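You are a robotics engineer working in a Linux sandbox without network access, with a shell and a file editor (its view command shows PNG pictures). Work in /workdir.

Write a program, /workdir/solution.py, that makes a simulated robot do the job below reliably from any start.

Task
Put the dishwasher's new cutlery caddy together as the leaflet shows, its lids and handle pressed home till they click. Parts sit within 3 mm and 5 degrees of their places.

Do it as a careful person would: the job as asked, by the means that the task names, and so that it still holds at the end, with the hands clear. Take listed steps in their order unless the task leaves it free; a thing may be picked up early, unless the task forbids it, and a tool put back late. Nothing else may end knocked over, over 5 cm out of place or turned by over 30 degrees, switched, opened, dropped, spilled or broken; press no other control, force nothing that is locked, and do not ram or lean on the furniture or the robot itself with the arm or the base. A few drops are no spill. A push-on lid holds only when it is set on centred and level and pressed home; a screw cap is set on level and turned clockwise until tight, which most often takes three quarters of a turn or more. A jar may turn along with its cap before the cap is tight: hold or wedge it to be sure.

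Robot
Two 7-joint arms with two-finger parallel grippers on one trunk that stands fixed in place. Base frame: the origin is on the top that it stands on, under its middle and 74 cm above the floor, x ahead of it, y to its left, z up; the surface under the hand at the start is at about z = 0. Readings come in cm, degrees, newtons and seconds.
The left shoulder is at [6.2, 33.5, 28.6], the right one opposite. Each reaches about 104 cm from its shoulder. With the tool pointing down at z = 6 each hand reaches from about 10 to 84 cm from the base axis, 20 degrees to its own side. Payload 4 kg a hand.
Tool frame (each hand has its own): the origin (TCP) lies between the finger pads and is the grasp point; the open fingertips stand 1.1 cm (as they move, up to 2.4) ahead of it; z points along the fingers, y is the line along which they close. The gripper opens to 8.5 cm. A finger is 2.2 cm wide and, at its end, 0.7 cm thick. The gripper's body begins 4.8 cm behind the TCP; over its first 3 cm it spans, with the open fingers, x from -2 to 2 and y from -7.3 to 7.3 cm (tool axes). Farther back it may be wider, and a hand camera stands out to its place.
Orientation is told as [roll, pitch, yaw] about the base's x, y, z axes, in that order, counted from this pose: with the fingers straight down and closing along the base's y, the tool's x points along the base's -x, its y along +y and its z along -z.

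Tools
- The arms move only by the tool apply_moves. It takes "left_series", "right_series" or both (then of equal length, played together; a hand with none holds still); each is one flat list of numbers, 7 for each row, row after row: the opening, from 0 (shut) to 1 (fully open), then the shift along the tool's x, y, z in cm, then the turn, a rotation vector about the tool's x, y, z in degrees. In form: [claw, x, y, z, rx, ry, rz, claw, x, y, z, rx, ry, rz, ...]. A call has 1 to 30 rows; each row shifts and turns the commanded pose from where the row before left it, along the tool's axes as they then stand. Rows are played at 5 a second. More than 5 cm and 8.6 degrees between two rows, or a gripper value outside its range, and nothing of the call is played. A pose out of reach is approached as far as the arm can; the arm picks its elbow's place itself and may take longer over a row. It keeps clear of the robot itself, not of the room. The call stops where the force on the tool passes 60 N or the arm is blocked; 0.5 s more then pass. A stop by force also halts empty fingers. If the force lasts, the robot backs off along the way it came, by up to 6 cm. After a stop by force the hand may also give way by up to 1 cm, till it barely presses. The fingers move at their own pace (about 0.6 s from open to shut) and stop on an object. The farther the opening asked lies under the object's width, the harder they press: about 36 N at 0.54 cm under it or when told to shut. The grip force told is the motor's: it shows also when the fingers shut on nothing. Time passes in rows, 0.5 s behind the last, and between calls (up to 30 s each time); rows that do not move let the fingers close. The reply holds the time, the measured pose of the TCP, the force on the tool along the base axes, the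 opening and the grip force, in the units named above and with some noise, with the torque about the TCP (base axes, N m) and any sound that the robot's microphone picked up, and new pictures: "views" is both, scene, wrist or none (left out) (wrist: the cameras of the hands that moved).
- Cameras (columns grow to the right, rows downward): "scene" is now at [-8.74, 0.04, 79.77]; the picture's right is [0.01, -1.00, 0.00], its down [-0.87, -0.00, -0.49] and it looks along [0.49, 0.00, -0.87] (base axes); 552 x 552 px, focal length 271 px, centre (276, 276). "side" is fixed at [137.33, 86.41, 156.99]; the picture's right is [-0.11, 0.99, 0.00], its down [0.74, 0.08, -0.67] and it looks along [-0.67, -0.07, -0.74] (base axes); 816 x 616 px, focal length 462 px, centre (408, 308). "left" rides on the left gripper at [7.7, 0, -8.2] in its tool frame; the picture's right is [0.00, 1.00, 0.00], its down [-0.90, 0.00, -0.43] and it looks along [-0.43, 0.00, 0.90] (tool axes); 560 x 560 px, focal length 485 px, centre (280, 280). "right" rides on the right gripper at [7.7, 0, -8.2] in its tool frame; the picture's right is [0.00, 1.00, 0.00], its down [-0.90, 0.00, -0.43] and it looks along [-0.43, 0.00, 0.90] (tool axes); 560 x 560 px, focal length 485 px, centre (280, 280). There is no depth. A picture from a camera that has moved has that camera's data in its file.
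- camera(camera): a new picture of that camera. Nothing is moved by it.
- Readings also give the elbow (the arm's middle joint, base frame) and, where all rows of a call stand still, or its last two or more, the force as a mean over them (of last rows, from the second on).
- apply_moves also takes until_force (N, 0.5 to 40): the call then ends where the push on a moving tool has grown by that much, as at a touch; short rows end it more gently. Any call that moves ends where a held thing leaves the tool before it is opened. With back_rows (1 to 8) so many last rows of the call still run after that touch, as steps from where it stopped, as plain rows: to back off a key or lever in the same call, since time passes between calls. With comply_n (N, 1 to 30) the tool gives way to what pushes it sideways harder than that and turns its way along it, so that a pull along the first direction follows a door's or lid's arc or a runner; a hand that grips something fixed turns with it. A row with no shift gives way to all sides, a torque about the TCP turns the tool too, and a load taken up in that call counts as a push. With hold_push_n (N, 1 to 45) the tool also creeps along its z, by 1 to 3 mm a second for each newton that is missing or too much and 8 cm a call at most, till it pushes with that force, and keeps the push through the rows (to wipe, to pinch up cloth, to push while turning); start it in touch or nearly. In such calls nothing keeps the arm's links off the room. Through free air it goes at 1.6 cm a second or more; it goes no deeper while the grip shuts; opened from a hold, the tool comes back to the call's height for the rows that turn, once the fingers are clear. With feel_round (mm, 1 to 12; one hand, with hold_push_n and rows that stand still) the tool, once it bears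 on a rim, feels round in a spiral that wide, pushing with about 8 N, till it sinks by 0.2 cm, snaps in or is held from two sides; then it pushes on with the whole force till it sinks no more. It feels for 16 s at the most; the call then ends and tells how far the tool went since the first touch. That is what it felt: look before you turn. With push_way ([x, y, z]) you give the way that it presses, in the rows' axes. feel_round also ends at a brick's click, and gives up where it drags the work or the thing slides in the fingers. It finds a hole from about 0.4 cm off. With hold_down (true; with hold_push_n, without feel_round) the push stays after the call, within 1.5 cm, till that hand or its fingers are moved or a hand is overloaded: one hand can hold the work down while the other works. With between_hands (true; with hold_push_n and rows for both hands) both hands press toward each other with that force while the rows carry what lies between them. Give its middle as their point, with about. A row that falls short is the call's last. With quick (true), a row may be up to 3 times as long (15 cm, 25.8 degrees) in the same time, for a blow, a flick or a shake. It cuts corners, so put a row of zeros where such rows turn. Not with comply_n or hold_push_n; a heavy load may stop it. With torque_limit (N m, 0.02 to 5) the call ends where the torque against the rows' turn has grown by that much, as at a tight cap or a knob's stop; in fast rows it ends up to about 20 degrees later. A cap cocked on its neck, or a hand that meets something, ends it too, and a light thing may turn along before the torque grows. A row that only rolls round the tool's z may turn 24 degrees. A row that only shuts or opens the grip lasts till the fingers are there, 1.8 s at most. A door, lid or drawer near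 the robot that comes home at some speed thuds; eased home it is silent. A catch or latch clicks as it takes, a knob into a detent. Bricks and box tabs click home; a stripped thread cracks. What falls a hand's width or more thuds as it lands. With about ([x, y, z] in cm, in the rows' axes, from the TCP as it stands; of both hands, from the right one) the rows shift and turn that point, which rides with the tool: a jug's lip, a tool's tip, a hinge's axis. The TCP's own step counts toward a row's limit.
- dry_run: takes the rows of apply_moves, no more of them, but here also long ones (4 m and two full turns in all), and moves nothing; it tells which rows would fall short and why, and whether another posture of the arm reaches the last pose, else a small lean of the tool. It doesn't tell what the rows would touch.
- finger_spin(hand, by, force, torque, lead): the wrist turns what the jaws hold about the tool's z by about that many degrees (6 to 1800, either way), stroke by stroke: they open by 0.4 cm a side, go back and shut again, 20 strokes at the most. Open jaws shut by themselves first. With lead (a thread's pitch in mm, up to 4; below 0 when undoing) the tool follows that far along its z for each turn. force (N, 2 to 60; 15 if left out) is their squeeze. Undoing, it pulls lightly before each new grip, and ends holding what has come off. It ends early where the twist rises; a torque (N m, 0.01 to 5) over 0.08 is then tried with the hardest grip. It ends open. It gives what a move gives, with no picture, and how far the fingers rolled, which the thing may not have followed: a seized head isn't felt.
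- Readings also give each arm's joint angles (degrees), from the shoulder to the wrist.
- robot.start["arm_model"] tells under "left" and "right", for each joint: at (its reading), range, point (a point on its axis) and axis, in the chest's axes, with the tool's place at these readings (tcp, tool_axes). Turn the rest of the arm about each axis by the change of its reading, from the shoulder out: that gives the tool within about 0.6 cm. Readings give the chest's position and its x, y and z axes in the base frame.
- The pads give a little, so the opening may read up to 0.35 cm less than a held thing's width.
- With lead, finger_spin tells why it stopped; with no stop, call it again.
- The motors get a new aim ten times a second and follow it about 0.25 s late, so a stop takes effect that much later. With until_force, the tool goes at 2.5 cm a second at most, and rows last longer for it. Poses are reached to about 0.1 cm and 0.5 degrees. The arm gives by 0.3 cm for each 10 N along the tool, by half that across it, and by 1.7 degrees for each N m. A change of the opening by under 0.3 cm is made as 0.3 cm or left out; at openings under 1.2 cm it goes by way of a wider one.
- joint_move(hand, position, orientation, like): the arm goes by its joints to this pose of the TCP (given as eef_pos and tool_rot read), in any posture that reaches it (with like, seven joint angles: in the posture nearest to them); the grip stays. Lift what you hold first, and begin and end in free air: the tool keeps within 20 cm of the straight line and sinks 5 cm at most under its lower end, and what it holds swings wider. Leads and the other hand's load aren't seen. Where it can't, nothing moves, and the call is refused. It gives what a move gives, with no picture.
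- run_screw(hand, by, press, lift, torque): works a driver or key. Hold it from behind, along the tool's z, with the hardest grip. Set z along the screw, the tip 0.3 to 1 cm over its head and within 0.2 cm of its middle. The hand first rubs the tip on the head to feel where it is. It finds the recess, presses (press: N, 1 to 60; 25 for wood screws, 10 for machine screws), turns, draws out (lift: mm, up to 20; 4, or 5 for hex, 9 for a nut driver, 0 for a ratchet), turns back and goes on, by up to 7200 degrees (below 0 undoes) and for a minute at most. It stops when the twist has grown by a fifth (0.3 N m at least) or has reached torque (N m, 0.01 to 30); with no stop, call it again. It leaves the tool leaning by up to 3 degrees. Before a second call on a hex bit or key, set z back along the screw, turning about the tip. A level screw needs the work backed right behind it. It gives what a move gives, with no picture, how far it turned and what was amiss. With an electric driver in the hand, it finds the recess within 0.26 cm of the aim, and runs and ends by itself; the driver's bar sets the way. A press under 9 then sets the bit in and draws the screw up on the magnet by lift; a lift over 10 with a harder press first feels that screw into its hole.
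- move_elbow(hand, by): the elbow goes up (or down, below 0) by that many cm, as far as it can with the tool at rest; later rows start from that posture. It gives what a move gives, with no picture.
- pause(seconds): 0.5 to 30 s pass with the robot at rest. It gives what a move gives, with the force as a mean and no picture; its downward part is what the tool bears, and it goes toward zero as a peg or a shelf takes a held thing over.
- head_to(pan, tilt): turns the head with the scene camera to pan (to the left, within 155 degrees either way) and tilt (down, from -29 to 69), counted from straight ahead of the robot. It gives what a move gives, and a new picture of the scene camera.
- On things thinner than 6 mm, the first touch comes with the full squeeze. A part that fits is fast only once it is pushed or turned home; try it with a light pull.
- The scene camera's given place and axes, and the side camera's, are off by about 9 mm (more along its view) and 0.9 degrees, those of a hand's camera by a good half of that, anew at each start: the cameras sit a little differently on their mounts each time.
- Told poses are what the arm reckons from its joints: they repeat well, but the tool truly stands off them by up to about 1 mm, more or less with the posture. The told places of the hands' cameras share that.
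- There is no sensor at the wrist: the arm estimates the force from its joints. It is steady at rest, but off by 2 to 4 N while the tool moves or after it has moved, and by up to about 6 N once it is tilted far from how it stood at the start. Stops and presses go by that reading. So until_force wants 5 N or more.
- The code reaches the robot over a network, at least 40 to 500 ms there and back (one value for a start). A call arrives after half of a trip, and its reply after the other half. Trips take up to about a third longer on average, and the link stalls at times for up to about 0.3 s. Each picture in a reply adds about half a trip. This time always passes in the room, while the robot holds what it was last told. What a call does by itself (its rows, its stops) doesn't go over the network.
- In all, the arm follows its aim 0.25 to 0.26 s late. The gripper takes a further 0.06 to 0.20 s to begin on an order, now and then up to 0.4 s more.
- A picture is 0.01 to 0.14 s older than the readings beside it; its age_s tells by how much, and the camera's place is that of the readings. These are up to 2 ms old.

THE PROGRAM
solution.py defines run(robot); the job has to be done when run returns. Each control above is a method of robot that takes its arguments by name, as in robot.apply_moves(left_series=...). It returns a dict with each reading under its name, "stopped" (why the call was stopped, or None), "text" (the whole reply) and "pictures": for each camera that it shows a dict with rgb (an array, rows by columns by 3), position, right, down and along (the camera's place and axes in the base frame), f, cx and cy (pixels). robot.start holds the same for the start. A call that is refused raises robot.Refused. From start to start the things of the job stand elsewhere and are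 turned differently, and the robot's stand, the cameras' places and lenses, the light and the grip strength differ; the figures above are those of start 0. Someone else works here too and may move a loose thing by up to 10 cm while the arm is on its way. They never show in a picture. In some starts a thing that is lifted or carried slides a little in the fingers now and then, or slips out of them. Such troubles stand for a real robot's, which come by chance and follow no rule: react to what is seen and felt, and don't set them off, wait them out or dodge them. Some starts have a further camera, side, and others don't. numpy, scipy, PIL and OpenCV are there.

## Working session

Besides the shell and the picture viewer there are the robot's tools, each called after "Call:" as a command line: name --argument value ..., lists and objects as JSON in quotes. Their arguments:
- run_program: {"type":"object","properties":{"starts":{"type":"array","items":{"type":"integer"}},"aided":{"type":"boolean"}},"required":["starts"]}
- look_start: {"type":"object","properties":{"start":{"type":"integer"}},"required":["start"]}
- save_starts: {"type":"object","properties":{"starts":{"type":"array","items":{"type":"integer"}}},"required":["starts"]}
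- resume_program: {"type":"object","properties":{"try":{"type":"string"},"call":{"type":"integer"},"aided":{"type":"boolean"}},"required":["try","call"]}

Start 0 reads:
t: 0.0
left_eef_pos: [34.07, 15.98, 37.12]
left_tool_rot: [0.0, 0.0, 0.0]
left_force: [0.0, 0.0, 0.0]
left_ft_torque: [0.0, 0.0, 0.0]
left_opening: 8.53
left_gripper_force: 0.1
left_joint angles: [16.3, 2.5, -15.4, 92.2, 0.7, 85.3, 148.2]
left_elbow: [7.8, 33.09, 70.6]
right_eef_pos: [44.05, -13.12, 29.96]
right_tool_rot: [0.0, 0.0, 0.0]
right_force: [0.0, 0.0, 0.0]
right_ft_torque: [0.0, 0.0, 0.0]
right_opening: 8.53
right_gripper_force: 0.1
right_joint angles: [0.3, 21.8, -39.2, 86.1, 13.9, 77.1, 139.3]
right_elbow: [21.21, -33.61, 67.8]
chest position: [0.01, -0.01, 28.57]
chest axes: [[1.0, 0.0, 0.0], [0.0, 1.0, 0.0], [0.0, 0.0, 1.0]]
head pan, tilt: [0.3, 60.4]
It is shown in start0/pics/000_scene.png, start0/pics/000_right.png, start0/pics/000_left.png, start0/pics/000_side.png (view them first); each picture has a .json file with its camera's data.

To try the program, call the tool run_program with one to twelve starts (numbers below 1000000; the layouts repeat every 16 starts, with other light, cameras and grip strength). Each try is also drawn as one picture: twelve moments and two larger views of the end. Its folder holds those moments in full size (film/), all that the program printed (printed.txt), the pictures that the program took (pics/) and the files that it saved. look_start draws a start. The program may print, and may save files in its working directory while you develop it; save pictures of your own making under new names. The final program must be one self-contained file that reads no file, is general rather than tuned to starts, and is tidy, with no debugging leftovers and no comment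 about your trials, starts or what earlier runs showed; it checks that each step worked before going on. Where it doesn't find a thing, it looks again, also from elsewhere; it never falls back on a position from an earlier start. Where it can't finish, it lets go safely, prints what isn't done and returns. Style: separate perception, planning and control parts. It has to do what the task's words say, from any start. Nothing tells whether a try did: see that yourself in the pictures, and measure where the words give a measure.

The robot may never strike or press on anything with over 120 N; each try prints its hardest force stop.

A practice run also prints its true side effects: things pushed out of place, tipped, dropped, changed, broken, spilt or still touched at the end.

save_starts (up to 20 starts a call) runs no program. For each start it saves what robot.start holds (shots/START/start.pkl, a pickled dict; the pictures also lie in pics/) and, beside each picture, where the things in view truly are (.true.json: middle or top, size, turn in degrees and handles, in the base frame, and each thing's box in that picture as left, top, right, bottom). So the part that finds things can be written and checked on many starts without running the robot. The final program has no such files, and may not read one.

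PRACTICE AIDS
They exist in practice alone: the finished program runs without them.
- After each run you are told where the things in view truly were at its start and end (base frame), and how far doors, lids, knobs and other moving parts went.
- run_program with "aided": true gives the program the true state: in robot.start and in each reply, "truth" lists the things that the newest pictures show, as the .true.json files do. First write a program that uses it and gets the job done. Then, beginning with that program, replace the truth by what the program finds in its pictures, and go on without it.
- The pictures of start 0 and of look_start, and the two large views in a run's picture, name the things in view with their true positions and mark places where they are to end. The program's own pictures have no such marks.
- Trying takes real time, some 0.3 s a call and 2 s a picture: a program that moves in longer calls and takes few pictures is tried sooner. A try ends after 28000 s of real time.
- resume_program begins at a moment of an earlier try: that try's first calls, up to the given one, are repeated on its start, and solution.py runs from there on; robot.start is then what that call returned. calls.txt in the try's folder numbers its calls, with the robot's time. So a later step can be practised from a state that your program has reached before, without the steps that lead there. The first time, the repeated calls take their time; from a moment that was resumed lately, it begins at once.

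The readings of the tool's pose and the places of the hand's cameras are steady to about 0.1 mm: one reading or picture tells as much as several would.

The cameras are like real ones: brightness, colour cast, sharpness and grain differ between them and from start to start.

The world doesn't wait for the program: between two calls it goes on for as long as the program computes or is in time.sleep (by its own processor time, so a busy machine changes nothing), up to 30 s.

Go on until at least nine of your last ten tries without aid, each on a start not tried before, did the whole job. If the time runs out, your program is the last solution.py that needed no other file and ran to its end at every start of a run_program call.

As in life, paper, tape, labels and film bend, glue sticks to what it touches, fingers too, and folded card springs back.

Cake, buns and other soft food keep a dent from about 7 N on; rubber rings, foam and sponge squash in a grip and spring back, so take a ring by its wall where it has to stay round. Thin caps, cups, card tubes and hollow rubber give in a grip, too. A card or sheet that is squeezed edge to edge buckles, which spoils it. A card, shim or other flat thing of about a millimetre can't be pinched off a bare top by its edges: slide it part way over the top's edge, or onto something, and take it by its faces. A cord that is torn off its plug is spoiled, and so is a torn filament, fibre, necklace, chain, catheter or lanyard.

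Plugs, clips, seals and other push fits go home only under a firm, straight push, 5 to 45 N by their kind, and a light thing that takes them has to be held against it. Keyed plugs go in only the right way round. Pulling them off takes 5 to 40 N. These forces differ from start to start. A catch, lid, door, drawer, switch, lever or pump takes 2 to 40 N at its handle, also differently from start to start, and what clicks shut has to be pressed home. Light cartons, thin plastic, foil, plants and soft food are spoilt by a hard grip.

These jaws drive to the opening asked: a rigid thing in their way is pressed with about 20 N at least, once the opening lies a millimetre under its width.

```bash
cd /workdir; ls -laR . | head -50; for f in start0/pics/*.json; do echo $f; cat $f; echo; done; nproc; free -g; python3 -c "import numpy, scipy, cv2, PIL; print(numpy.__version__, scipy.__version__, cv2.__version__, PIL.__version__)"; pip list 2>/dev/null
```

```text
.:
total 16
drwxr-xr-x  4 agent agent 4096 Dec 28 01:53 .
drwxr-xr-x 22 root  root  4096 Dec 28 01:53 ..
drwxr-xr-x  2 agent agent 4096 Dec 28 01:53 pics
drwxr-xr-x  3 agent agent 4096 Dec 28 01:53 start0

./pics:
total 8
drwxr-xr-x 2 agent agent 4096 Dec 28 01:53 .
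drwxr-xr-x 4 agent agent 4096 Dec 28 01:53 ..

./start0:
total 12
drwxr-xr-x 3 agent agent 4096 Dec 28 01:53 .
drwxr-xr-x 4 agent agent 4096 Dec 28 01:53 ..
drwxr-xr-x 2 agent agent 4096 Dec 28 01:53 pics

./start0/pics:
total 1928
drwxr-xr-x 2 agent agent   4096 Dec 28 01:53 .
drwxr-xr-x 3 agent agent   4096 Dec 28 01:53 ..
-rw-r--r-- 1 agent agent    190 Jan  1  1970 000_left.json
-rw-r--r-- 1 agent agent 415291 Jan  1  1970 000_left.png
-rw-r--r-- 1 agent agent    195 Jan  1  1970 000_right.json
-rw-r--r-- 1 agent agent 381681 Jan  1  1970 000_right.png
-rw-r--r-- 1 agent agent    189 Jan  1  1970 000_scene.json
-rw-r--r-- 1 agent agent 429938 Jan  1  1970 000_scene.png
-rw-r--r-- 1 agent agent    195 Jan  1  1970 000_side.json
-rw-r--r-- 1 agent agent 714098 Jan  1  1970 000_side.png
start0/pics/000_left.json
{"position": [26.25, 16.0, 45.38], "right": [-0.0016, 1.0, -0.0014], "down": [0.903, 0.002, 0.4299], "along": [0.4299, -0.0005, -0.903], "f": 484.6, "cx": 280.0, "cy": 280.0, "age_s": 0.045}
start0/pics/000_right.json
{"position": [36.31, -13.04, 38.05], "right": [-0.0004, 1.0, -0.0011], "down": [0.9033, 0.0009, 0.4291], "along": [0.4291, -0.0007, -0.9033], "f": 484.6, "cx": 280.0, "cy": 280.0, "age_s": 0.033}
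start0/pics/000_scene.json
{"position": [-8.74, 0.04, 79.77], "right": [0.0054, -1.0, 0.0], "down": [-0.8695, -0.0047, -0.494], "along": [0.494, 0.0027, -0.8695], "f": 271.1, "cx": 276.0, "cy": 276.0, "age_s": 0.044}
start0/pics/000_side.json
{"position": [137.33, 86.41, 156.99], "right": [-0.1099, 0.9939, 0.0], "down": [0.7369, 0.0815, -0.671], "along": [-0.667, -0.0737, -0.7414], "f": 462.1, "cx": 408.0, "cy": 308.0, "age_s": 0.028}
2
               total        used        free      shared  buff/cache   available
Mem:               3           0           3           0           0           3
Swap:              0           0           0
2.3.5 1.16.1 4.12.0 12.3.0
```

View /workdir/start0/pics/000_scene.png

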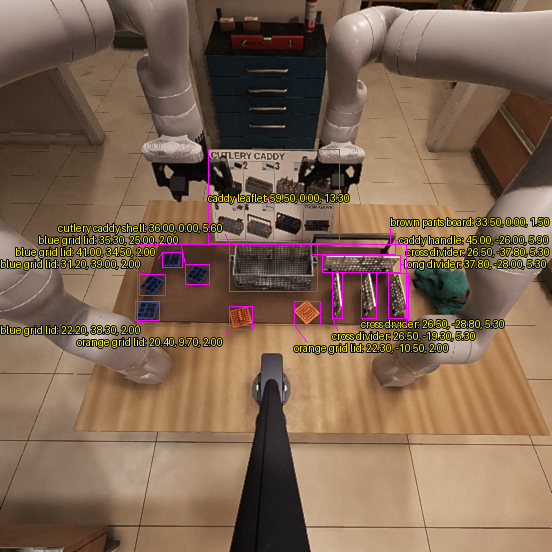

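View /workdir/start0/pics/000_right.png

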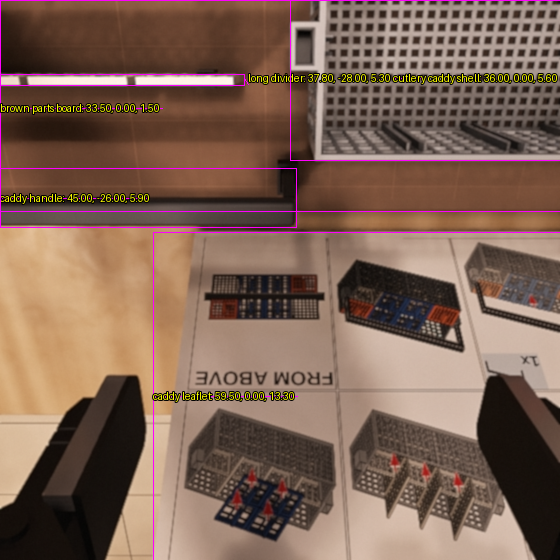

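View /workdir/start0/pics/000_left.png

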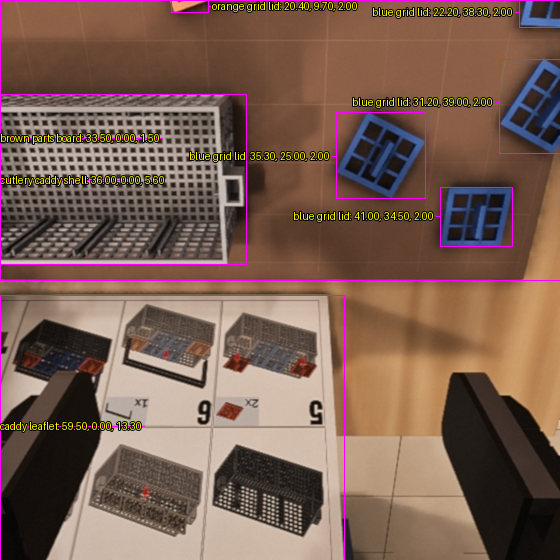

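View /workdir/start0/pics/000_side.png

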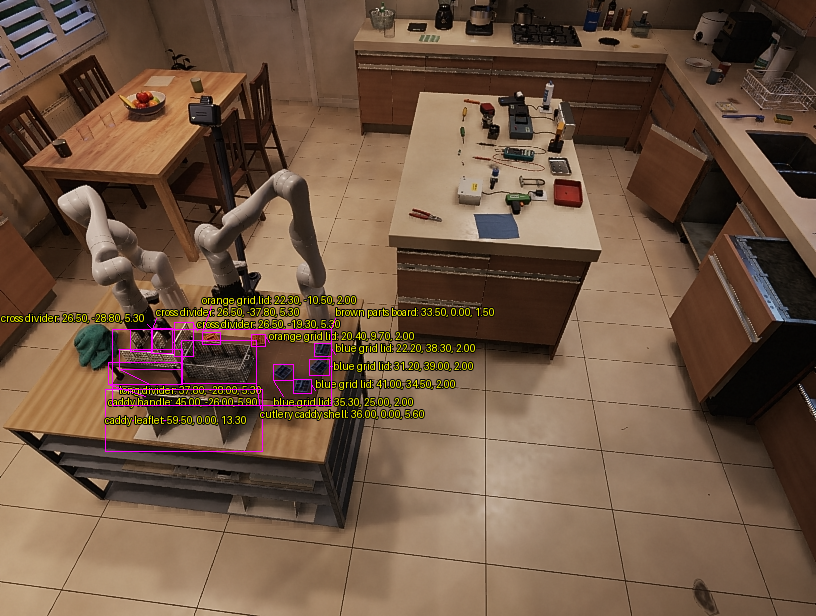

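Call:
save_starts --starts '[0,1,2,3,4,5,6,7,8,9,10,11,12,13,14,15]'

```text
shots/0: start.pkl, pics/000_scene.true.json, pics/000_right.true.json, pics/000_left.true.json, pics/000_side.true.json
shots/1: start.pkl, pics/000_scene.true.json, pics/000_right.true.json, pics/000_left.true.json, pics/000_side.true.json
shots/2: start.pkl, pics/000_scene.true.json, pics/000_right.true.json, pics/000_left.true.json, pics/000_side.true.json
shots/3: start.pkl, pics/000_scene.true.json, pics/000_right.true.json, pics/000_left.true.json, pics/000_side.true.json
shots/4: start.pkl, pics/000_scene.true.json, pics/000_right.true.json, pics/000_left.true.json, pics/000_side.true.json
shots/5: start.pkl, pics/000_scene.true.json, pics/000_right.true.json, pics/000_left.true.json, pics/000_side.true.json
shots/6: start.pkl, pics/000_scene.true.json, pics/000_right.true.json, pics/000_left.true.json, pics/000_side.true.json
shots/7: start.pkl, pics/000_scene.true.json, pics/000_right.true.json, pics/000_left.true.json, pics/000_side.true.json
shots/8: start.pkl, pics/000_scene.true.json, pics/000_right.true.json, pics/000_left.true.json, pics/000_side.true.json
shots/9: start.pkl, pics/000_scene.true.json, pics/000_right.true.json, pics/000_left.true.json, pics/000_side.true.json
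shots/10: start.pkl, pics/000_scene.true.json, pics/000_right.true.json, pics/000_left.true.json, pics/000_side.true.json
shots/11: start.pkl, pics/000_scene.true.json, pics/000_right.true.json, pics/000_left.true.json, pics/000_side.true.json
shots/12: start.pkl, pics/000_scene.true.json, pics/000_right.true.json, pics/000_left.true.json, pics/000_side.true.json
shots/13: start.pkl, pics/000_scene.true.json, pics/000_right.true.json, pics/000_left.true.json, pics/000_side.true.json
shots/14: start.pkl, pics/000_scene.true.json, pics/000_right.true.json, pics/000_left.true.json, pics/000_side.true.json
shots/15: start.pkl, pics/000_scene.true.json, pics/000_right.true.json, pics/000_left.true.json, pics/000_side.true.json
```

```bash
cd /workdir; ls shots/0 shots/0/pics; cat shots/0/pics/000_scene.true.json; echo; python3 -c "
import pickle
d=pickle.load(open('shots/0/start.pkl','rb'))
for k,v in d.items():
    if k=='pictures':
        for c,p in v.items(): print(c,{a:(b if a!='rgb' else (b.shape,b.dtype)) for a,b in p.items()})
    else: print(k,repr(v)[:2500])
"
```

```text
shots/0:
pics
start.pkl

shots/0/pics:
000_left.json
000_left.png
000_left.true.json
000_right.json
000_right.png
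000_right.true.json
000_scene.json
000_scene.png
000_scene.true.json
000_side.json
000_side.png
000_side.true.json
{"time_s": 0.0, "things": [{"name": "long divider", "centre": [37.8, -28.0, 5.3], "size": [23.0, 0.4, 9.1], "yaw": -90.0, "tilt": 2, "foot_top_z": [0.8, 9.9], "box": [322, 255, 400, 272]}, {"name": "cross divider", "centre": [26.5, -28.8, 5.3], "size": [0.4, 11.0, 9.1], "yaw": -90.0, "tilt": 2, "foot_top_z": [0.8, 9.9], "box": [361, 272, 376, 318]}, {"name": "cross divider", "centre": [26.5, -19.3, 5.3], "size": [0.4, 11.0, 9.1], "yaw": -90.0, "tilt": 2, "foot_top_z": [0.8, 9.9], "box": [332, 272, 342, 318]}, {"name": "cross divider", "centre": [26.5, -37.8, 5.3], "size": [0.4, 11.0, 9.1], "yaw": -90.0, "tilt": 2, "foot_top_z": [0.8, 9.9], "box": [388, 273, 408, 318]}, {"name": "blue grid lid", "centre": [31.2, 39.0, 2.0], "size": [5.8, 5.7, 2.3], "yaw": -116.0, "tilt": 0, "foot_top_z": [0.8, 3.1], "box": [139, 274, 165, 295]}, {"name": "blue grid lid", "centre": [22.2, 38.3, 2.0], "size": [5.8, 5.7, 2.3], "yaw": 87.0, "tilt": 0, "foot_top_z": [0.8, 3.1], "box": [135, 301, 159, 320]}, {"name": "blue grid lid", "centre": [41.0, 34.5, 2.0], "size": [5.8, 5.7, 2.3], "yaw": -90.0, "tilt": 0, "foot_top_z": [0.8, 3.1], "box": [162, 252, 182, 267]}, {"name": "blue grid lid", "centre": [35.3, 25.0, 2.0], "size": [5.8, 5.7, 2.3], "yaw": 65.0, "tilt": 0, "foot_top_z": [0.8, 3.1], "box": [185, 264, 209, 284]}, {"name": "orange grid lid", "centre": [20.4, 9.7, 2.0], "size": [5.8, 5.7, 2.3], "yaw": -73.0, "tilt": 0, "foot_top_z": [0.8, 3.1], "box": [229, 306, 252, 329]}, {"name": "orange grid lid", "centre": [22.3, -10.5, 2.0], "size": [5.8, 5.7, 2.3], "yaw": 41.0, "tilt": 0, "foot_top_z": [0.8, 3.1], "box": [294, 301, 320, 325]}, {"name": "caddy handle", "centre": [45.0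, -26.0, 5.9], "size": [26.1, 1.6, 10.2], "yaw": -90.0, "tilt": 0, "foot_top_z": [0.8, 11.0], "box": [311, 233, 395, 254]}, {"name": "caddy leaflet", "centre": [59.5, 0.0, 13.3], "size": [42.0, 19.3, 26.5], "yaw": -90.0, "tilt": 0, "foot_top_z": [0.0, 26.5], "box": [208, 149, 339, 243]}, {"name": "cutlery caddy shell", "centre": [36.0, 0.0, 5.6], "size": [26.7, 11.8, 9.5], "yaw": -90.0, "tilt": 0, "foot_top_z": [0.8, 10.3], "box": [229, 243, 317, 291]}, {"name": "brown parts board", "centre": [33.5, 0.0, 1.5], "size": [82.0, 29.0, 3.0], "yaw": -90.0, "tilt": 0, "foot_top_z": [0.0, 3.0], "box": [137, 244, 406, 325]}]}
stopped None
text 't: 0.0\nleft_eef_pos: [34.07, 15.98, 37.12]\nleft_tool_rot: [0.0, 0.0, 0.0]\nleft_force: [0.0, 0.0, 0.0]\nleft_ft_torque: [0.0, 0.0, 0.0]\nleft_opening: 8.53\nleft_gripper_force: 0.1\nleft_joint angles: [16.3, 2.5, -15.4, 92.2, 0.7, 85.3, 148.2]\nleft_elbow: [7.8, 33.09, 70.6]\nright_eef_pos: [44.05, -13.12, 29.96]\nright_tool_rot: [0.0, 0.0, 0.0]\nright_force: [0.0, 0.0, 0.0]\nright_ft_torque: [0.0, 0.0, 0.0]\nright_opening: 8.53\nright_gripper_force: 0.1\nright_joint angles: [0.3, 21.8, -39.2, 86.1, 13.9, 77.1, 139.3]\nright_elbow: [21.21, -33.61, 67.8]\nchest position: [0.01, -0.01, 28.57]\nchest axes: [[1.0, 0.0, 0.0], [0.0, 1.0, 0.0], [0.0, 0.0, 1.0]]\nhead pan, tilt: [0.3, 60.4]'
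t 0.0
left_eef_pos [34.07, 15.98, 37.12]
left_tool_rot [0.0, 0.0, 0.0]
left_force [0.0, 0.0, 0.0]
left_ft_torque [0.0, 0.0, 0.0]
left_opening 8.53
left_gripper_force 0.1
left_joint angles [16.3, 2.5, -15.4, 92.2, 0.7, 85.3, 148.2]
left_elbow [7.8, 33.09, 70.6]
right_eef_pos [44.05, -13.12, 29.96]
right_tool_rot [0.0, 0.0, 0.0]
right_force [0.0, 0.0, 0.0]
right_ft_torque [0.0, 0.0, 0.0]
right_opening 8.53
right_gripper_force 0.1
right_joint angles [0.3, 21.8, -39.2, 86.1, 13.9, 77.1, 139.3]
right_elbow [21.21, -33.61, 67.8]
chest position [0.01, -0.01, 28.57]
chest axes [[1.0, 0.0, 0.0], [0.0, 1.0, 0.0], [0.0, 0.0, 1.0]]
head pan, tilt [0.3, 60.4]
scene {'position': array([-8.740e+00,  4.000e-02,  7.977e+01]), 'right': array([ 0.0054, -1.    ,  0.    ]), 'down': array([-0.8695, -0.0047, -0.494 ]), 'along': array([ 0.494 ,  0.0027, -0.8695]), 'f': 271.1, 'cx': 276.0, 'cy': 276.0, 'age_s': 0.044, 'rgb': ((552, 552, 3), dtype('uint8'))}
right {'position': array([ 36.31, -13.04,  38.05]), 'right': array([-4.0e-04,  1.0e+00, -1.1e-03]), 'down': array([9.033e-01, 9.000e-04, 4.291e-01]), 'along': array([ 4.291e-01, -7.000e-04, -9.033e-01]), 'f': 484.6, 'cx': 280.0, 'cy': 280.0, 'age_s': 0.033, 'rgb': ((560, 560, 3), dtype('uint8'))}
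left {'position': array([26.25, 16.  , 45.38]), 'right': array([-0.0016,  1.    , -0.0014]), 'down': array([0.903 , 0.002 , 0.4299]), 'along': array([ 4.299e-01, -5.000e-04, -9.030e-01]), 'f': 484.6, 'cx': 280.0, 'cy': 280.0, 'age_s': 0.045, 'rgb': ((560, 560, 3), dtype('uint8'))}
side {'position': array([137.33,  86.41, 156.99]), 'right': array([-0.1099,  0.9939,  0.    ]), 'down': array([ 0.7369,  0.0815, -0.671 ]), 'along': array([-0.667 , -0.0737, -0.7414]), 'f': 462.1, 'cx': 408.0, 'cy': 308.0, 'age_s': 0.028, 'rgb': ((616, 816, 3), dtype('uint8'))}
arm_model {'left': {'at': [16.32, 2.51, -15.4, 92.23, 0.66, 85.33, 148.21], 'range': [[-175.0, 175.0], [-126.0, 126.0], [-175.0, 175.0], [2.0, 145.0], [-175.0, 175.0], [-117.0, 117.0], [-175.0, 175.0]], 'point': [[6.0, 33.0, -12.83], [6.15, 33.52, 0.0], [7.21, 33.87, 21.02], [7.76, 33.07, 42.05], [25.09, 21.59, 40.37], [34.06, 16.02, 39.51], [34.06, 16.0, 22.76]], 'axis': [[0.0, 0.0, -1.0], [0.281, 0.9597, 0.0], [0.042, -0.0123, 0.999], [0.5255, 0.8507, -0.0116], [0.8475, -0.5246, -0.081], [0.5263, 0.8503, -0.0002], [0.0003, -0.0005, -1.0]], 'slides': [False, False, False, False, False, False, False], 'tcp': [34.06, 15.99, 8.56], 'tool_axes': [[-1.0, -0.0007, -0.0003], [-0.0007, 1.0, -0.0005], [0.0003, -0.0005, -1.0]]}, 'right': {'at': [0.3, 21.79, -39.24, 86.12, 13.92, 77.07, 139.31], 'range': [[-175.0, 175.0], [-126.0, 126.0], [-175.0, 175.0], [2.0, 145.0], [-175.0, 175.0], [-117.0, 117.0], [-175.0, 175.0]], 'point': [[6.0, -33.0, -12.83], [6.0, -33.54, 0.0], [13.81, -34.13, 19.54], [21.24, -33.6, 39.22], [36.28, -19.88, 34.7], [44.1, -13.14, 32.33], [44.08, -13.12, 15.59]], 'axis': [[0.0, 0.0, 1.0], [-0.0052, 1.0, 0.0], [-0.3711, -0.0019, -0.9286], [-0.5914, 0.7714, 0.2348], [-0.7393, -0.635, 0.224], [-0.6515, 0.7587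, 0.0003], [0.0004, 0.0, 1.0]], 'slides': [False, False, False, False, False, False, False], 'tcp': [44.07, -13.12, 1.38], 'tool_axes': [[-1.0, 0.0006, 0.0004], [0.0006, 1.0, 0.0], [-0.0004, 0.0, -1.0]]}}
```

```bash
cd /workdir; mkdir -p w; cat > w/m1.py <<'E'
import pickle, json, numpy as np, cv2
ims=[]
for s in range(16):
    d=pickle.load(open(f'shots/{s}/start.pkl','rb'))
    t=json.load(open(f'shots/{s}/pics/000_scene.true.json'))
    print(s, d['left_eef_pos'], d['right_eef_pos'], d['head pan, tilt'], list(d['pictures']), d['pictures']['scene']['f'], d['pictures']['left']['f'], d['pictures']['left']['rgb'].shape, np.round(d['pictures']['scene']['position'],1))
    print('   ', '; '.join(f"{x['name'].split()[0][:5]}{x['name'].split()[-1][:3]} {x['centre'][0]},{x['centre'][1]} y{x['yaw']:.0f}" for x in t['things']))
    im=d['pictures']['scene']['rgb'][120:360,100:452]
    ims.append(im)
M=np.vstack([np.hstack(ims[i*4:i*4+4]) for i in range(4)])
cv2.imwrite('w/a.png',M[...,::-1])
E
python3 w/m1.py
```

```text
0 [34.07, 15.98, 37.12] [44.05, -13.12, 29.96] [0.3, 60.4] ['scene', 'right', 'left', 'side'] 271.1 484.6 (560, 560, 3) [-8.7  0.  79.8]
    longdiv 37.8,-28.0 y-90; crossdiv 26.5,-28.8 y-90; crossdiv 26.5,-19.3 y-90; crossdiv 26.5,-37.8 y-90; bluelid 31.2,39.0 y-116; bluelid 22.2,38.3 y87; bluelid 41.0,34.5 y-90; bluelid 35.3,25.0 y65; oranglid 20.4,9.7 y-73; oranglid 22.3,-10.5 y41; caddyhan 45.0,-26.0 y-90; caddylea 59.5,0.0 y-90; cutleshe 36.0,0.0 y-90; brownboa 33.5,0.0 y-90
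1 [42.71, 17.16, 31.37] [43.21, -15.71, 31.06] [-2.8, 67.4] ['scene', 'right', 'left', 'side'] 259.2 484.6 (560, 560, 3) [-9.8 -0.3 79. ]
    longdiv 37.8,-28.0 y-90; crossdiv 26.5,-28.8 y-90; crossdiv 26.5,-19.3 y-90; crossdiv 26.5,-37.8 y-90; bluelid 32.0,34.5 y-90; bluelid 21.9,37.3 y178; bluelid 39.9,38.5 y-112; bluelid 36.7,25.8 y-98; oranglid 23.6,6.6 y127; oranglid 12.0,-10.9 y132; caddyhan 45.0,-26.0 y-90; cutleshe 36.0,0.0 y-90; caddylea 59.4,1.0 y-90; brownboa 33.5,0.0 y-90
2 [39.46, 23.63, 34.24] [44.61, -11.16, 31.39] [9.0, 64.7] ['scene', 'right', 'left', 'side'] 243.0 484.6 (560, 560, 3) [-9.4  1.  79.3]
    longdiv 37.8,-23.0 y-90; crossdiv 26.5,-23.8 y-90; crossdiv 26.5,-14.3 y-90; crossdiv 26.5,-32.8 y-90; bluelid 33.0,30.3 y113; bluelid 16.8,42.6 y98; bluelid 41.0,39.5 y-90; bluelid 31.7,43.9 y-12; oranglid 22.7,7.5 y-90; oranglid 17.1,-7.1 y143; caddyhan 45.0,-21.0 y-90; caddylea 60.4,6.2 y-90; cutleshe 36.0,5.0 y-90; brownboa 33.5,5.0 y-90
3 [45.26, 8.25, 33.12] [37.81, -26.18, 34.49] [-11.2, 68.8] ['scene', 'right', 'left', 'side'] 230.4 484.6 (560, 560, 3) [-10.1  -1.2  78.8]
    longdiv 37.8,-38.0 y-90; crossdiv 26.5,-38.8 y-90; crossdiv 26.5,-29.3 y-90; crossdiv 26.5,-47.8 y-90; bluelid 32.7,27.1 y-17; bluelid 17.1,30.7 y-5; bluelid 42.3,28.8 y29; bluelid 35.4,15.2 y-175; oranglid 20.7,-4.8 y143; oranglid 17.6,-22.4 y116; caddyhan 45.0,-36.0 y-90; caddylea 59.5,-10.0 y-90; cutleshe 36.0,-10.0 y-90; brownboa 33.5,-10.0 y-90
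4 [42.18, 18.14, 29.44] [43.32, -15.21, 30.6] [3.0, 68.1] ['scene', 'right', 'left', 'side'] 258.6 484.6 (560, 560, 3) [-9.9  0.3 78.9]
    longdiv 32.8,-28.0 y-90; crossdiv 21.5,-28.8 y-90; crossdiv 21.5,-19.3 y-90; crossdiv 21.5,-37.8 y-90; bluelid 27.7,40.5 y-156; bluelid 15.8,41.8 y-148; bluelid 35.4,31.9 y7; bluelid 36.0,24.0 y-90; oranglid 17.4,5.4 y-88; oranglid 8.1,-17.0 y14; caddyhan 40.0,-26.0 y-90; caddylea 54.5,0.0 y-90; cutleshe 31.0,0.0 y-90; brownboa 28.5,0.0 y-90
5 [40.85, 21.08, 35.01] [44.03, -13.38, 27.62] [8.9, 65.1] ['scene', 'right', 'left', 'side'] 212.7 484.6 (560, 560, 3) [-9.5  1.  79.2]
    longdiv 37.8,-23.0 y-90; crossdiv 26.5,-23.8 y-90; crossdiv 26.5,-14.3 y-90; crossdiv 26.5,-32.8 y-90; bluelid 38.6,47.2 y93; bluelid 26.1,46.4 y22; bluelid 41.0,39.5 y-90; bluelid 41.0,29.0 y-90; oranglid 22.1,10.4 y-18; oranglid 13.1,-11.2 y111; caddyhan 45.0,-21.0 y-90; caddylea 59.5,5.0 y-90; cutleshe 36.0,5.0 y-90; brownboa 33.5,5.0 y-90
6 [45.78, 4.3, 36.71] [36.8, -27.61, 34.15] [-6.7, 63.7] ['scene', 'right', 'left', 'side'] 254.0 484.6 (560, 560, 3) [-9.2 -0.8 79.4]
    longdiv 37.8,-38.0 y-90; crossdiv 26.5,-38.8 y-90; crossdiv 26.5,-29.3 y-90; crossdiv 26.5,-47.8 y-90; bluelid 39.7,22.3 y81; bluelid 22.7,31.8 y-45; bluelid 40.0,31.6 y10; bluelid 37.4,13.9 y165; oranglid 22.6,-0.7 y-144; oranglid 19.8,-19.8 y148; caddyhan 45.0,-36.0 y-90; cutleshe 36.0,-10.0 y-90; caddylea 60.2,-12.4 y-90; brownboa 33.5,-10.0 y-90
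7 [47.72, 26.02, 32.44] [43.6, -14.59, 33.92] [6.6, 68.8] ['scene', 'right', 'left', 'side'] 229.2 484.6 (560, 560, 3) [-10.    0.7  78.8]
    longdiv 37.8,-23.0 y-90; crossdiv 26.5,-23.8 y-90; crossdiv 26.5,-14.3 y-90; crossdiv 26.5,-32.8 y-90; bluelid 32.0,39.5 y-90; bluelid 21.9,44.8 y-40; bluelid 40.9,41.7 y45; bluelid 37.9,28.8 y-132; oranglid 21.3,10.4 y148; oranglid 24.9,-8.5 y161; caddyhan 45.0,-21.0 y-90; caddylea 59.5,5.0 y-90; cutleshe 36.0,5.0 y-90; brownboa 33.5,5.0 y-90
8 [42.67, 17.08, 33.31] [50.27, -20.69, 29.05] [5.3, 64.5] ['scene', 'right', 'left', 'side'] 229.0 484.6 (560, 560, 3) [-9.2  0.6 79. ]
    longdiv 37.8,-28.0 y-90; crossdiv 26.5,-28.8 y-90; crossdiv 26.5,-19.3 y-90; crossdiv 26.5,-37.8 y-90; bluelid 31.8,38.6 y-78; bluelid 20.1,36.4 y6; bluelid 40.2,37.6 y-170; bluelid 35.0,20.9 y-117; oranglid 22.7,2.5 y-90; oranglid 25.4,-11.8 y81; caddyhan 45.0,-26.0 y-90; caddylea 60.1,8.1 y-90; cutleshe 36.0,0.0 y-90; brownboa 33.5,0.0 y-90
9 [41.98, 18.76, 28.81] [35.25, -13.21, 37.65] [3.1, 58.6] ['scene', 'right', 'left', 'side'] 286.1 484.6 (560, 560, 3) [-8.5  0.4 80. ]
    longdiv 37.8,-28.0 y-90; crossdiv 26.5,-28.8 y-90; crossdiv 26.5,-19.3 y-90; crossdiv 26.5,-37.8 y-90; bluelid 32.0,34.5 y-90; bluelid 18.6,38.0 y82; bluelid 40.5,41.5 y166; bluelid 40.8,28.5 y-113; oranglid 24.5,10.2 y134; oranglid 13.5,-12.2 y13; caddyhan 45.0,-26.0 y-90; cutleshe 36.0,0.0 y-90; caddylea 60.0,-1.3 y-89; brownboa 33.5,0.0 y-90
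10 [54.24, 3.5, 30.86] [45.1, -30.33, 31.92] [-9.8, 60.6] ['scene', 'right', 'left', 'side'] 234.3 484.6 (560, 560, 3) [-8.8 -1.2 79.6]
    longdiv 37.8,-38.0 y-90; crossdiv 26.5,-38.8 y-90; crossdiv 26.5,-29.3 y-90; crossdiv 26.5,-47.8 y-90; bluelid 32.2,30.4 y160; bluelid 23.1,31.8 y-69; bluelid 41.0,24.5 y-90; bluelid 36.2,14.8 y8; oranglid 24.6,-3.9 y115; oranglid 16.4,-14.9 y-177; caddyhan 45.0,-36.0 y-90; caddylea 60.3,-9.7 y-90; cutleshe 36.0,-10.0 y-90; brownboa 33.5,-10.0 y-90
11 [45.48, 7.06, 38.34] [39.3, -24.04, 36.57] [-9.0, 58.8] ['scene', 'right', 'left', 'side'] 221.0 484.6 (560, 560, 3) [-8.6 -1.2 80. ]
    longdiv 37.8,-38.0 y-90; crossdiv 26.5,-38.8 y-90; crossdiv 26.5,-29.3 y-90; crossdiv 26.5,-47.8 y-90; bluelid 31.3,28.2 y-16; bluelid 17.5,30.4 y17; bluelid 42.5,29.9 y-157; bluelid 35.5,9.6 y-117; oranglid 22.5,0.8 y-122; oranglid 25.2,-22.5 y70; caddyhan 45.0,-36.0 y-90; cutleshe 36.0,-10.0 y-90; caddylea 59.5,-10.0 y-90; brownboa 33.5,-10.0 y-90
12 [42.96, 16.4, 30.85] [41.76, -19.32, 35.98] [1.7, 59.9] ['scene', 'right', 'left', 'side'] 260.9 484.6 (560, 560, 3) [-8.7  0.2 79.8]
    longdiv 37.8,-28.0 y-90; crossdiv 26.5,-28.8 y-90; crossdiv 26.5,-19.3 y-90; crossdiv 26.5,-37.8 y-90; bluelid 38.2,41.9 y-110; bluelid 19.1,37.7 y-80; bluelid 40.7,31.7 y-11; bluelid 34.1,18.9 y-84; oranglid 20.8,4.0 y43; oranglid 14.5,-18.1 y97; caddyhan 45.0,-26.0 y-90; cutleshe 36.0,0.0 y-90; caddylea 59.5,0.0 y-90; brownboa 33.5,0.0 y-90
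13 [45.37, 7.46, 34.3] [45.33, -29.99, 29.6] [-8.0, 68.8] ['scene', 'right', 'left', 'side'] 220.0 484.6 (560, 560, 3) [-10.   -0.8  78.8]
    longdiv 37.8,-38.0 y-90; crossdiv 26.5,-38.8 y-90; crossdiv 26.5,-29.3 y-90; crossdiv 26.5,-47.8 y-90; bluelid 30.6,31.5 y167; bluelid 18.2,30.0 y-107; bluelid 39.3,26.4 y-166; bluelid 34.1,14.3 y-106; oranglid 24.8,-6.1 y87; oranglid 12.9,-22.0 y-22; caddyhan 45.0,-36.0 y-90; caddylea 59.5,-10.0 y-90; cutleshe 36.0,-10.0 y-90; brownboa 33.5,-10.0 y-90
14 [38.2, 25.67, 35.31] [35.62, -11.96, 37.18] [6.7, 66.7] ['scene', 'right', 'left', 'side'] 243.6 484.6 (560, 560, 3) [-9.7  0.8 79. ]
    longdiv 37.8,-23.0 y-90; crossdiv 26.5,-23.8 y-90; crossdiv 26.5,-14.3 y-90; crossdiv 26.5,-32.8 y-90; bluelid 32.0,36.5 y130; bluelid 20.5,44.0 y41; bluelid 41.0,39.5 y-90; bluelid 34.9,25.3 y-117; oranglid 23.2,10.5 y149; oranglid 22.5,-7.8 y-20; caddyhan 45.0,-21.0 y-90; cutleshe 36.0,5.0 y-90; caddylea 60.5,-0.9 y-90; brownboa 33.5,5.0 y-90
15 [41.97, 18.78, 33.49] [48.43, -24.72, 31.23] [4.3, 60.3] ['scene', 'right', 'left', 'side'] 229.8 484.6 (560, 560, 3) [-8.8  0.6 79.8]
    longdiv 37.8,-28.0 y-90; crossdiv 26.5,-28.8 y-90; crossdiv 26.5,-19.3 y-90; crossdiv 26.5,-37.8 y-90; bluelid 29.8,36.7 y-81; bluelid 16.8,41.8 y121; bluelid 40.5,35.6 y-135; bluelid 35.6,22.9 y39; oranglid 24.2,4.4 y2; oranglid 14.1,-14.2 y-72; caddyhan 45.0,-26.0 y-90; caddylea 59.9,-1.3 y-91; cutleshe 36.0,0.0 y-90; brownboa 33.5,0.0 y-90
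```

View /workdir/w/a.png

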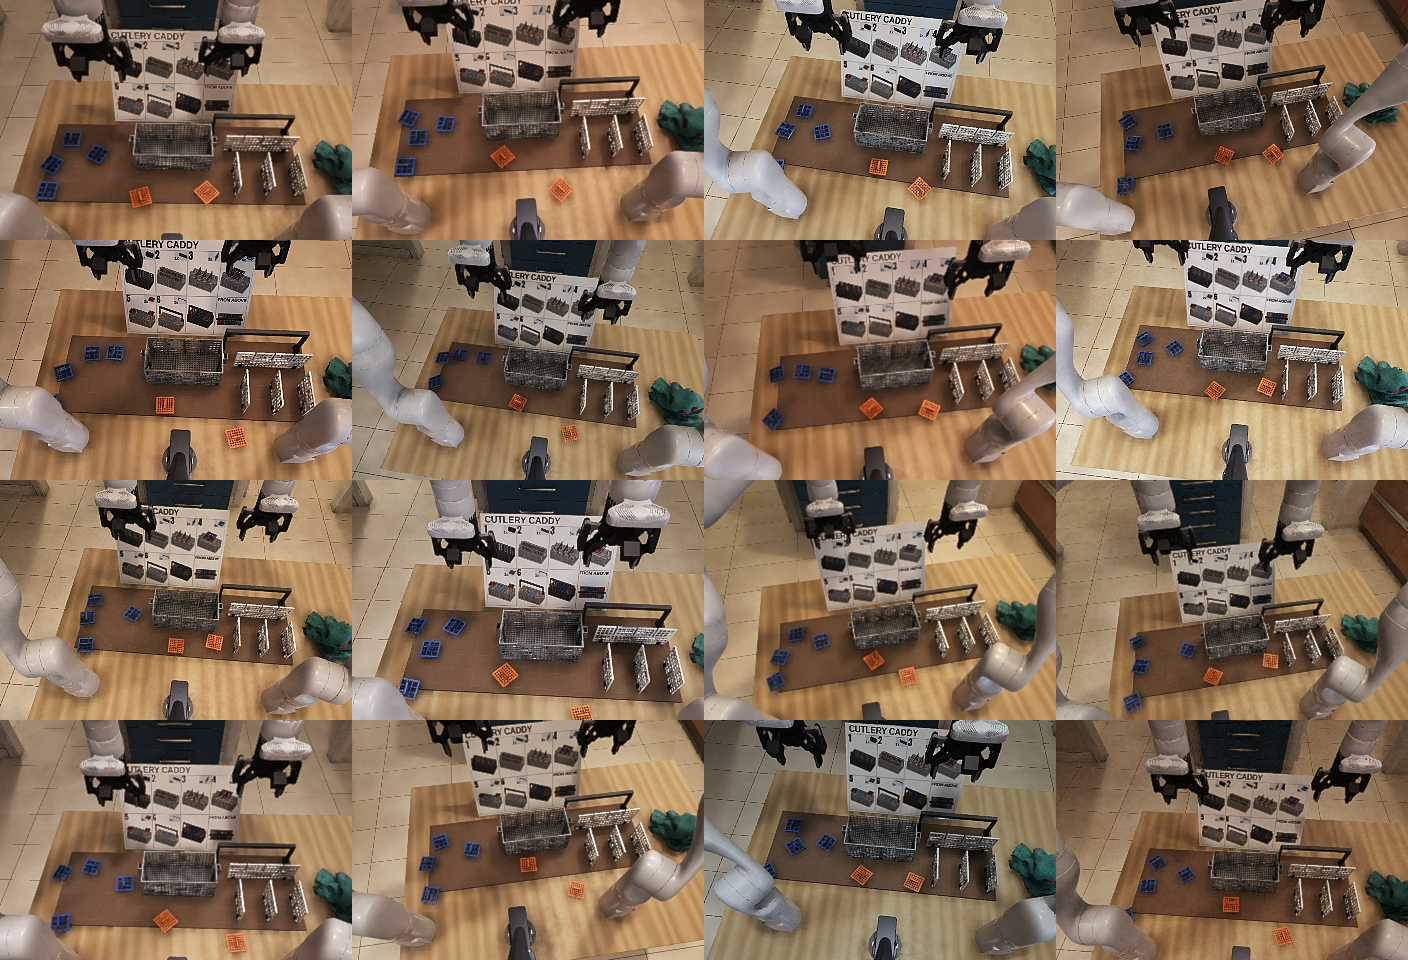

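```bash
cd /workdir; cat > w/m2.py <<'E'
import pickle, json, numpy as np, cv2
for s in range(16):
    t=json.load(open(f'shots/{s}/pics/000_scene.true.json'))
    b=[x for x in t['things'] if 'board' in x['name']][0]['centre']
    print(s, '; '.join(f"{x['name'][0]} {x['centre'][0]-b[0]:.1f},{x['centre'][1]-b[1]:.1f} z{x['foot_top_z'][0]} t{x['tilt']}" for x in t['things'] if 'lid' in x['name']), [x['tilt'] for x in t['things'] if 'div' in x['name']], set(k for x in t['things'] for k in x)-{'name','centre','size','yaw','tilt','foot_top_z','box'})
E
python3 w/m2.py
cat > w/lib0.py <<'E'
import numpy as np
from scipy.spatial.transform import Rotation as Rot
R0=np.diag([-1.,1.,-1.])
def rpy2R(rpy): return Rot.from_euler('xyz',rpy,degrees=True).as_matrix()@R0
class Arm:
    def __init__(s,robot,name):
        s.r=robot; s.n=name
        s.p=np.array(robot.start[name+'_eef_pos'],float); s.R=rpy2R(robot.start[name+'_tool_rot']); s.g=1.0
    def rows(s,p,R,g=None,step=4.5,astep=8.0):
        g=s.g if g is None else g
        p=np.array(p,float)
        rv=Rot.from_matrix(s.R.T@R).as_rotvec(degrees=True)
        n=int(max(1,np.ceil(np.linalg.norm(p-s.p)/step),np.ceil(np.linalg.norm(rv)/astep)))
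        d=(p-s.p)/n; out=[]; Rc=s.R
        for i in range(n):
            out.append([g,*(Rc.T@d),*(rv/n)])
            Rc=Rc@Rot.from_rotvec(rv/n,degrees=True).as_matrix()
        s.p=p; s.R=R; s.g=g
        return out
    def go(s,p,rpy,g=None,views='none',step=4.5,**kw):
        rows=s.rows(p,rpy2R(rpy),g,step)
        while rows:
            c,rows=rows[:30],rows[30:]
            r=s.r.apply_moves(**{s.n+'_series':[float(x) for row in c for x in row]},views=views if not rows else 'none',**kw)
        print(s.n,'want',np.round(p,2),rpy,'got',r[s.n+'_eef_pos'],r[s.n+'_tool_rot'],r['stopped'],r[s.n+'_joint angles'])
        return r
    def look(s,target,rpy,dist):
        R=rpy2R(rpy)
        cam=np.array([7.7,0,-8.2]); along=np.array([-.43,0,.903])
        p=np.array(target)-R@(cam+along*dist)
        return s.go(p,rpy,views='wrist')
E
cat w/lib0.py > solution.py; cat >> solution.py <<'E'
def run(robot):
    L=Arm(robot,'left'); R=Arm(robot,'right')
    R.go([35,-30,35],[0,0,0])
    L.look([58,0,13],[0,-25,0],42)
    L.look([58,10,18],[0,-25,0],27)
    L.look([58,-10,18],[0,-25,0],27)
    L.look([55,-10,8],[0,-25,0],27)
    L.look([55,10,8],[0,-25,0],27)
    L.look([36,0,10],[0,25,0],30)
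    L.look([36,8,10],[0,25,0],20)
    L.look([36,-8,10],[0,25,0],20)
    L.look([36,0,8],[0,-15,0],30)
    L.look([36,25,2],[0,25,0],18)
    L.look([36,25,2],[0,-20,0],19)
    L.go([30,30,30],[0,0,0])
    R.look([30,-28,8],[0,25,0],35)
    R.look([37.8,-28,6],[0,-15,0],32)
    R.look([45,-26,6],[0,-15,0],32)
    R.look([26.5,-28,6],[0,0,0],32)
    R.go([30,-30,30],[0,0,0])
    R.go([30,-30,30],[0,0,80])
    R.look([26.5,-28,6],[0,-15,80],28)
    R.look([36,-12,6],[0,-15,80],25)
E
```

```text
0 b -2.3,39.0 z0.8 t0; b -11.3,38.3 z0.8 t0; b 7.5,34.5 z0.8 t0; b 1.8,25.0 z0.8 t0; o -13.1,9.7 z0.8 t0; o -11.2,-10.5 z0.8 t0 [2, 2, 2, 2] set()
1 b -1.5,34.5 z0.8 t0; b -11.6,37.3 z0.8 t0; b 6.4,38.5 z0.8 t0; b 3.2,25.8 z0.8 t0; o -9.9,6.6 z0.8 t0; o -21.5,-10.9 z0.0 t0 [2, 2, 2, 2] set()
2 b -0.5,25.3 z0.8 t0; b -16.7,37.6 z-0.1 t9; b 7.5,34.5 z0.8 t0; b -1.8,38.9 z0.8 t0; o -10.8,2.5 z0.8 t0; o -16.4,-12.1 z-0.1 t9 [2, 2, 2, 2] set()
3 b -0.8,37.1 z0.8 t0; b -16.4,40.7 z0.0 t9; b 8.8,38.8 z0.8 t0; b 1.9,25.2 z0.8 t0; o -12.8,5.2 z0.8 t0; o -15.9,-12.4 z-0.1 t10 [2, 2, 2, 2] set()
4 b -0.8,40.5 z0.8 t0; b -12.7,41.8 z-0.1 t10; b 6.9,31.9 z0.8 t0; b 7.5,24.0 z0.8 t0; o -11.1,5.4 z0.8 t0; o -20.4,-17.0 z0.0 t0 [2, 2, 2, 2] set()
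5 b 5.1,42.2 z-0.1 t13; b -7.4,41.4 z-0.1 t13; b 7.5,34.5 z0.8 t0; b 7.5,24.0 z0.8 t0; o -11.4,5.4 z0.8 t0; o -20.4,-16.2 z0.0 t0 [2, 2, 2, 2] set()
6 b 6.2,32.3 z0.8 t0; b -10.8,41.8 z-0.1 t11; b 6.5,41.6 z-0.1 t14; b 3.9,23.9 z0.8 t0; o -10.9,9.3 z0.8 t0; o -13.7,-9.8 z0.8 t0 [2, 2, 2, 2] set()
7 b -1.5,34.5 z0.8 t0; b -11.6,39.8 z0.8 t0; b 7.4,36.7 z0.8 t0; b 4.4,23.8 z0.8 t0; o -12.2,5.4 z0.8 t0; o -8.6,-13.5 z0.8 t0 [2, 2, 2, 2] set()
8 b -1.7,38.6 z0.8 t0; b -13.4,36.4 z0.8 t0; b 6.7,37.6 z0.8 t0; b 1.5,20.9 z0.8 t0; o -10.8,2.5 z0.8 t0; o -8.1,-11.8 z0.8 t0 [2, 2, 2, 2] set()
9 b -1.5,34.5 z0.8 t0; b -14.9,38.0 z-0.1 t15; b 7.0,41.5 z-0.1 t14; b 7.3,28.5 z0.8 t0; o -9.0,10.2 z0.8 t0; o -20.0,-12.2 z0.0 t0 [2, 2, 2, 2] set()
10 b -1.3,40.4 z0.8 t0; b -10.4,41.8 z-0.1 t12; b 7.5,34.5 z0.8 t0; b 2.7,24.8 z0.8 t0; o -8.9,6.1 z0.8 t0; o -17.1,-4.9 z0.0 t9 [2, 2, 2, 2] set()
11 b -2.2,38.2 z0.8 t0; b -16.0,40.4 z-0.1 t8; b 9.0,39.9 z0.8 t0; b 2.0,19.6 z0.8 t0; o -11.0,10.8 z0.8 t0; o -8.3,-12.5 z0.8 t0 [2, 2, 2, 2] set()
12 b 4.7,41.9 z-0.1 t12; b -14.4,37.7 z0.8 t0; b 7.2,31.7 z0.8 t0; b 0.6,18.9 z0.8 t0; o -12.7,4.0 z0.8 t0; o -19.0,-18.1 z0.0 t0 [2, 2, 2, 2] set()
13 b -2.9,41.5 z-0.1 t14; b -15.3,40.0 z-0.1 t9; b 5.8,36.4 z0.8 t0; b 0.6,24.3 z0.8 t0; o -8.7,3.9 z0.8 t0; o -20.6,-12.0 z0.0 t0 [2, 2, 2, 2] set()
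14 b -1.5,31.5 z0.8 t0; b -13.0,39.0 z0.8 t0; b 7.5,34.5 z0.8 t0; b 1.4,20.3 z0.8 t0; o -10.3,5.5 z0.8 t0; o -11.0,-12.8 z0.8 t0 [2, 2, 2, 2] set()
15 b -3.7,36.7 z0.8 t0; b -16.7,41.8 z0.0 t10; b 7.0,35.6 z0.8 t0; b 2.1,22.9 z0.8 t0; o -9.3,4.4 z0.8 t0; o -19.4,-14.2 z0.0 t0 [2, 2, 2, 2] set()
```

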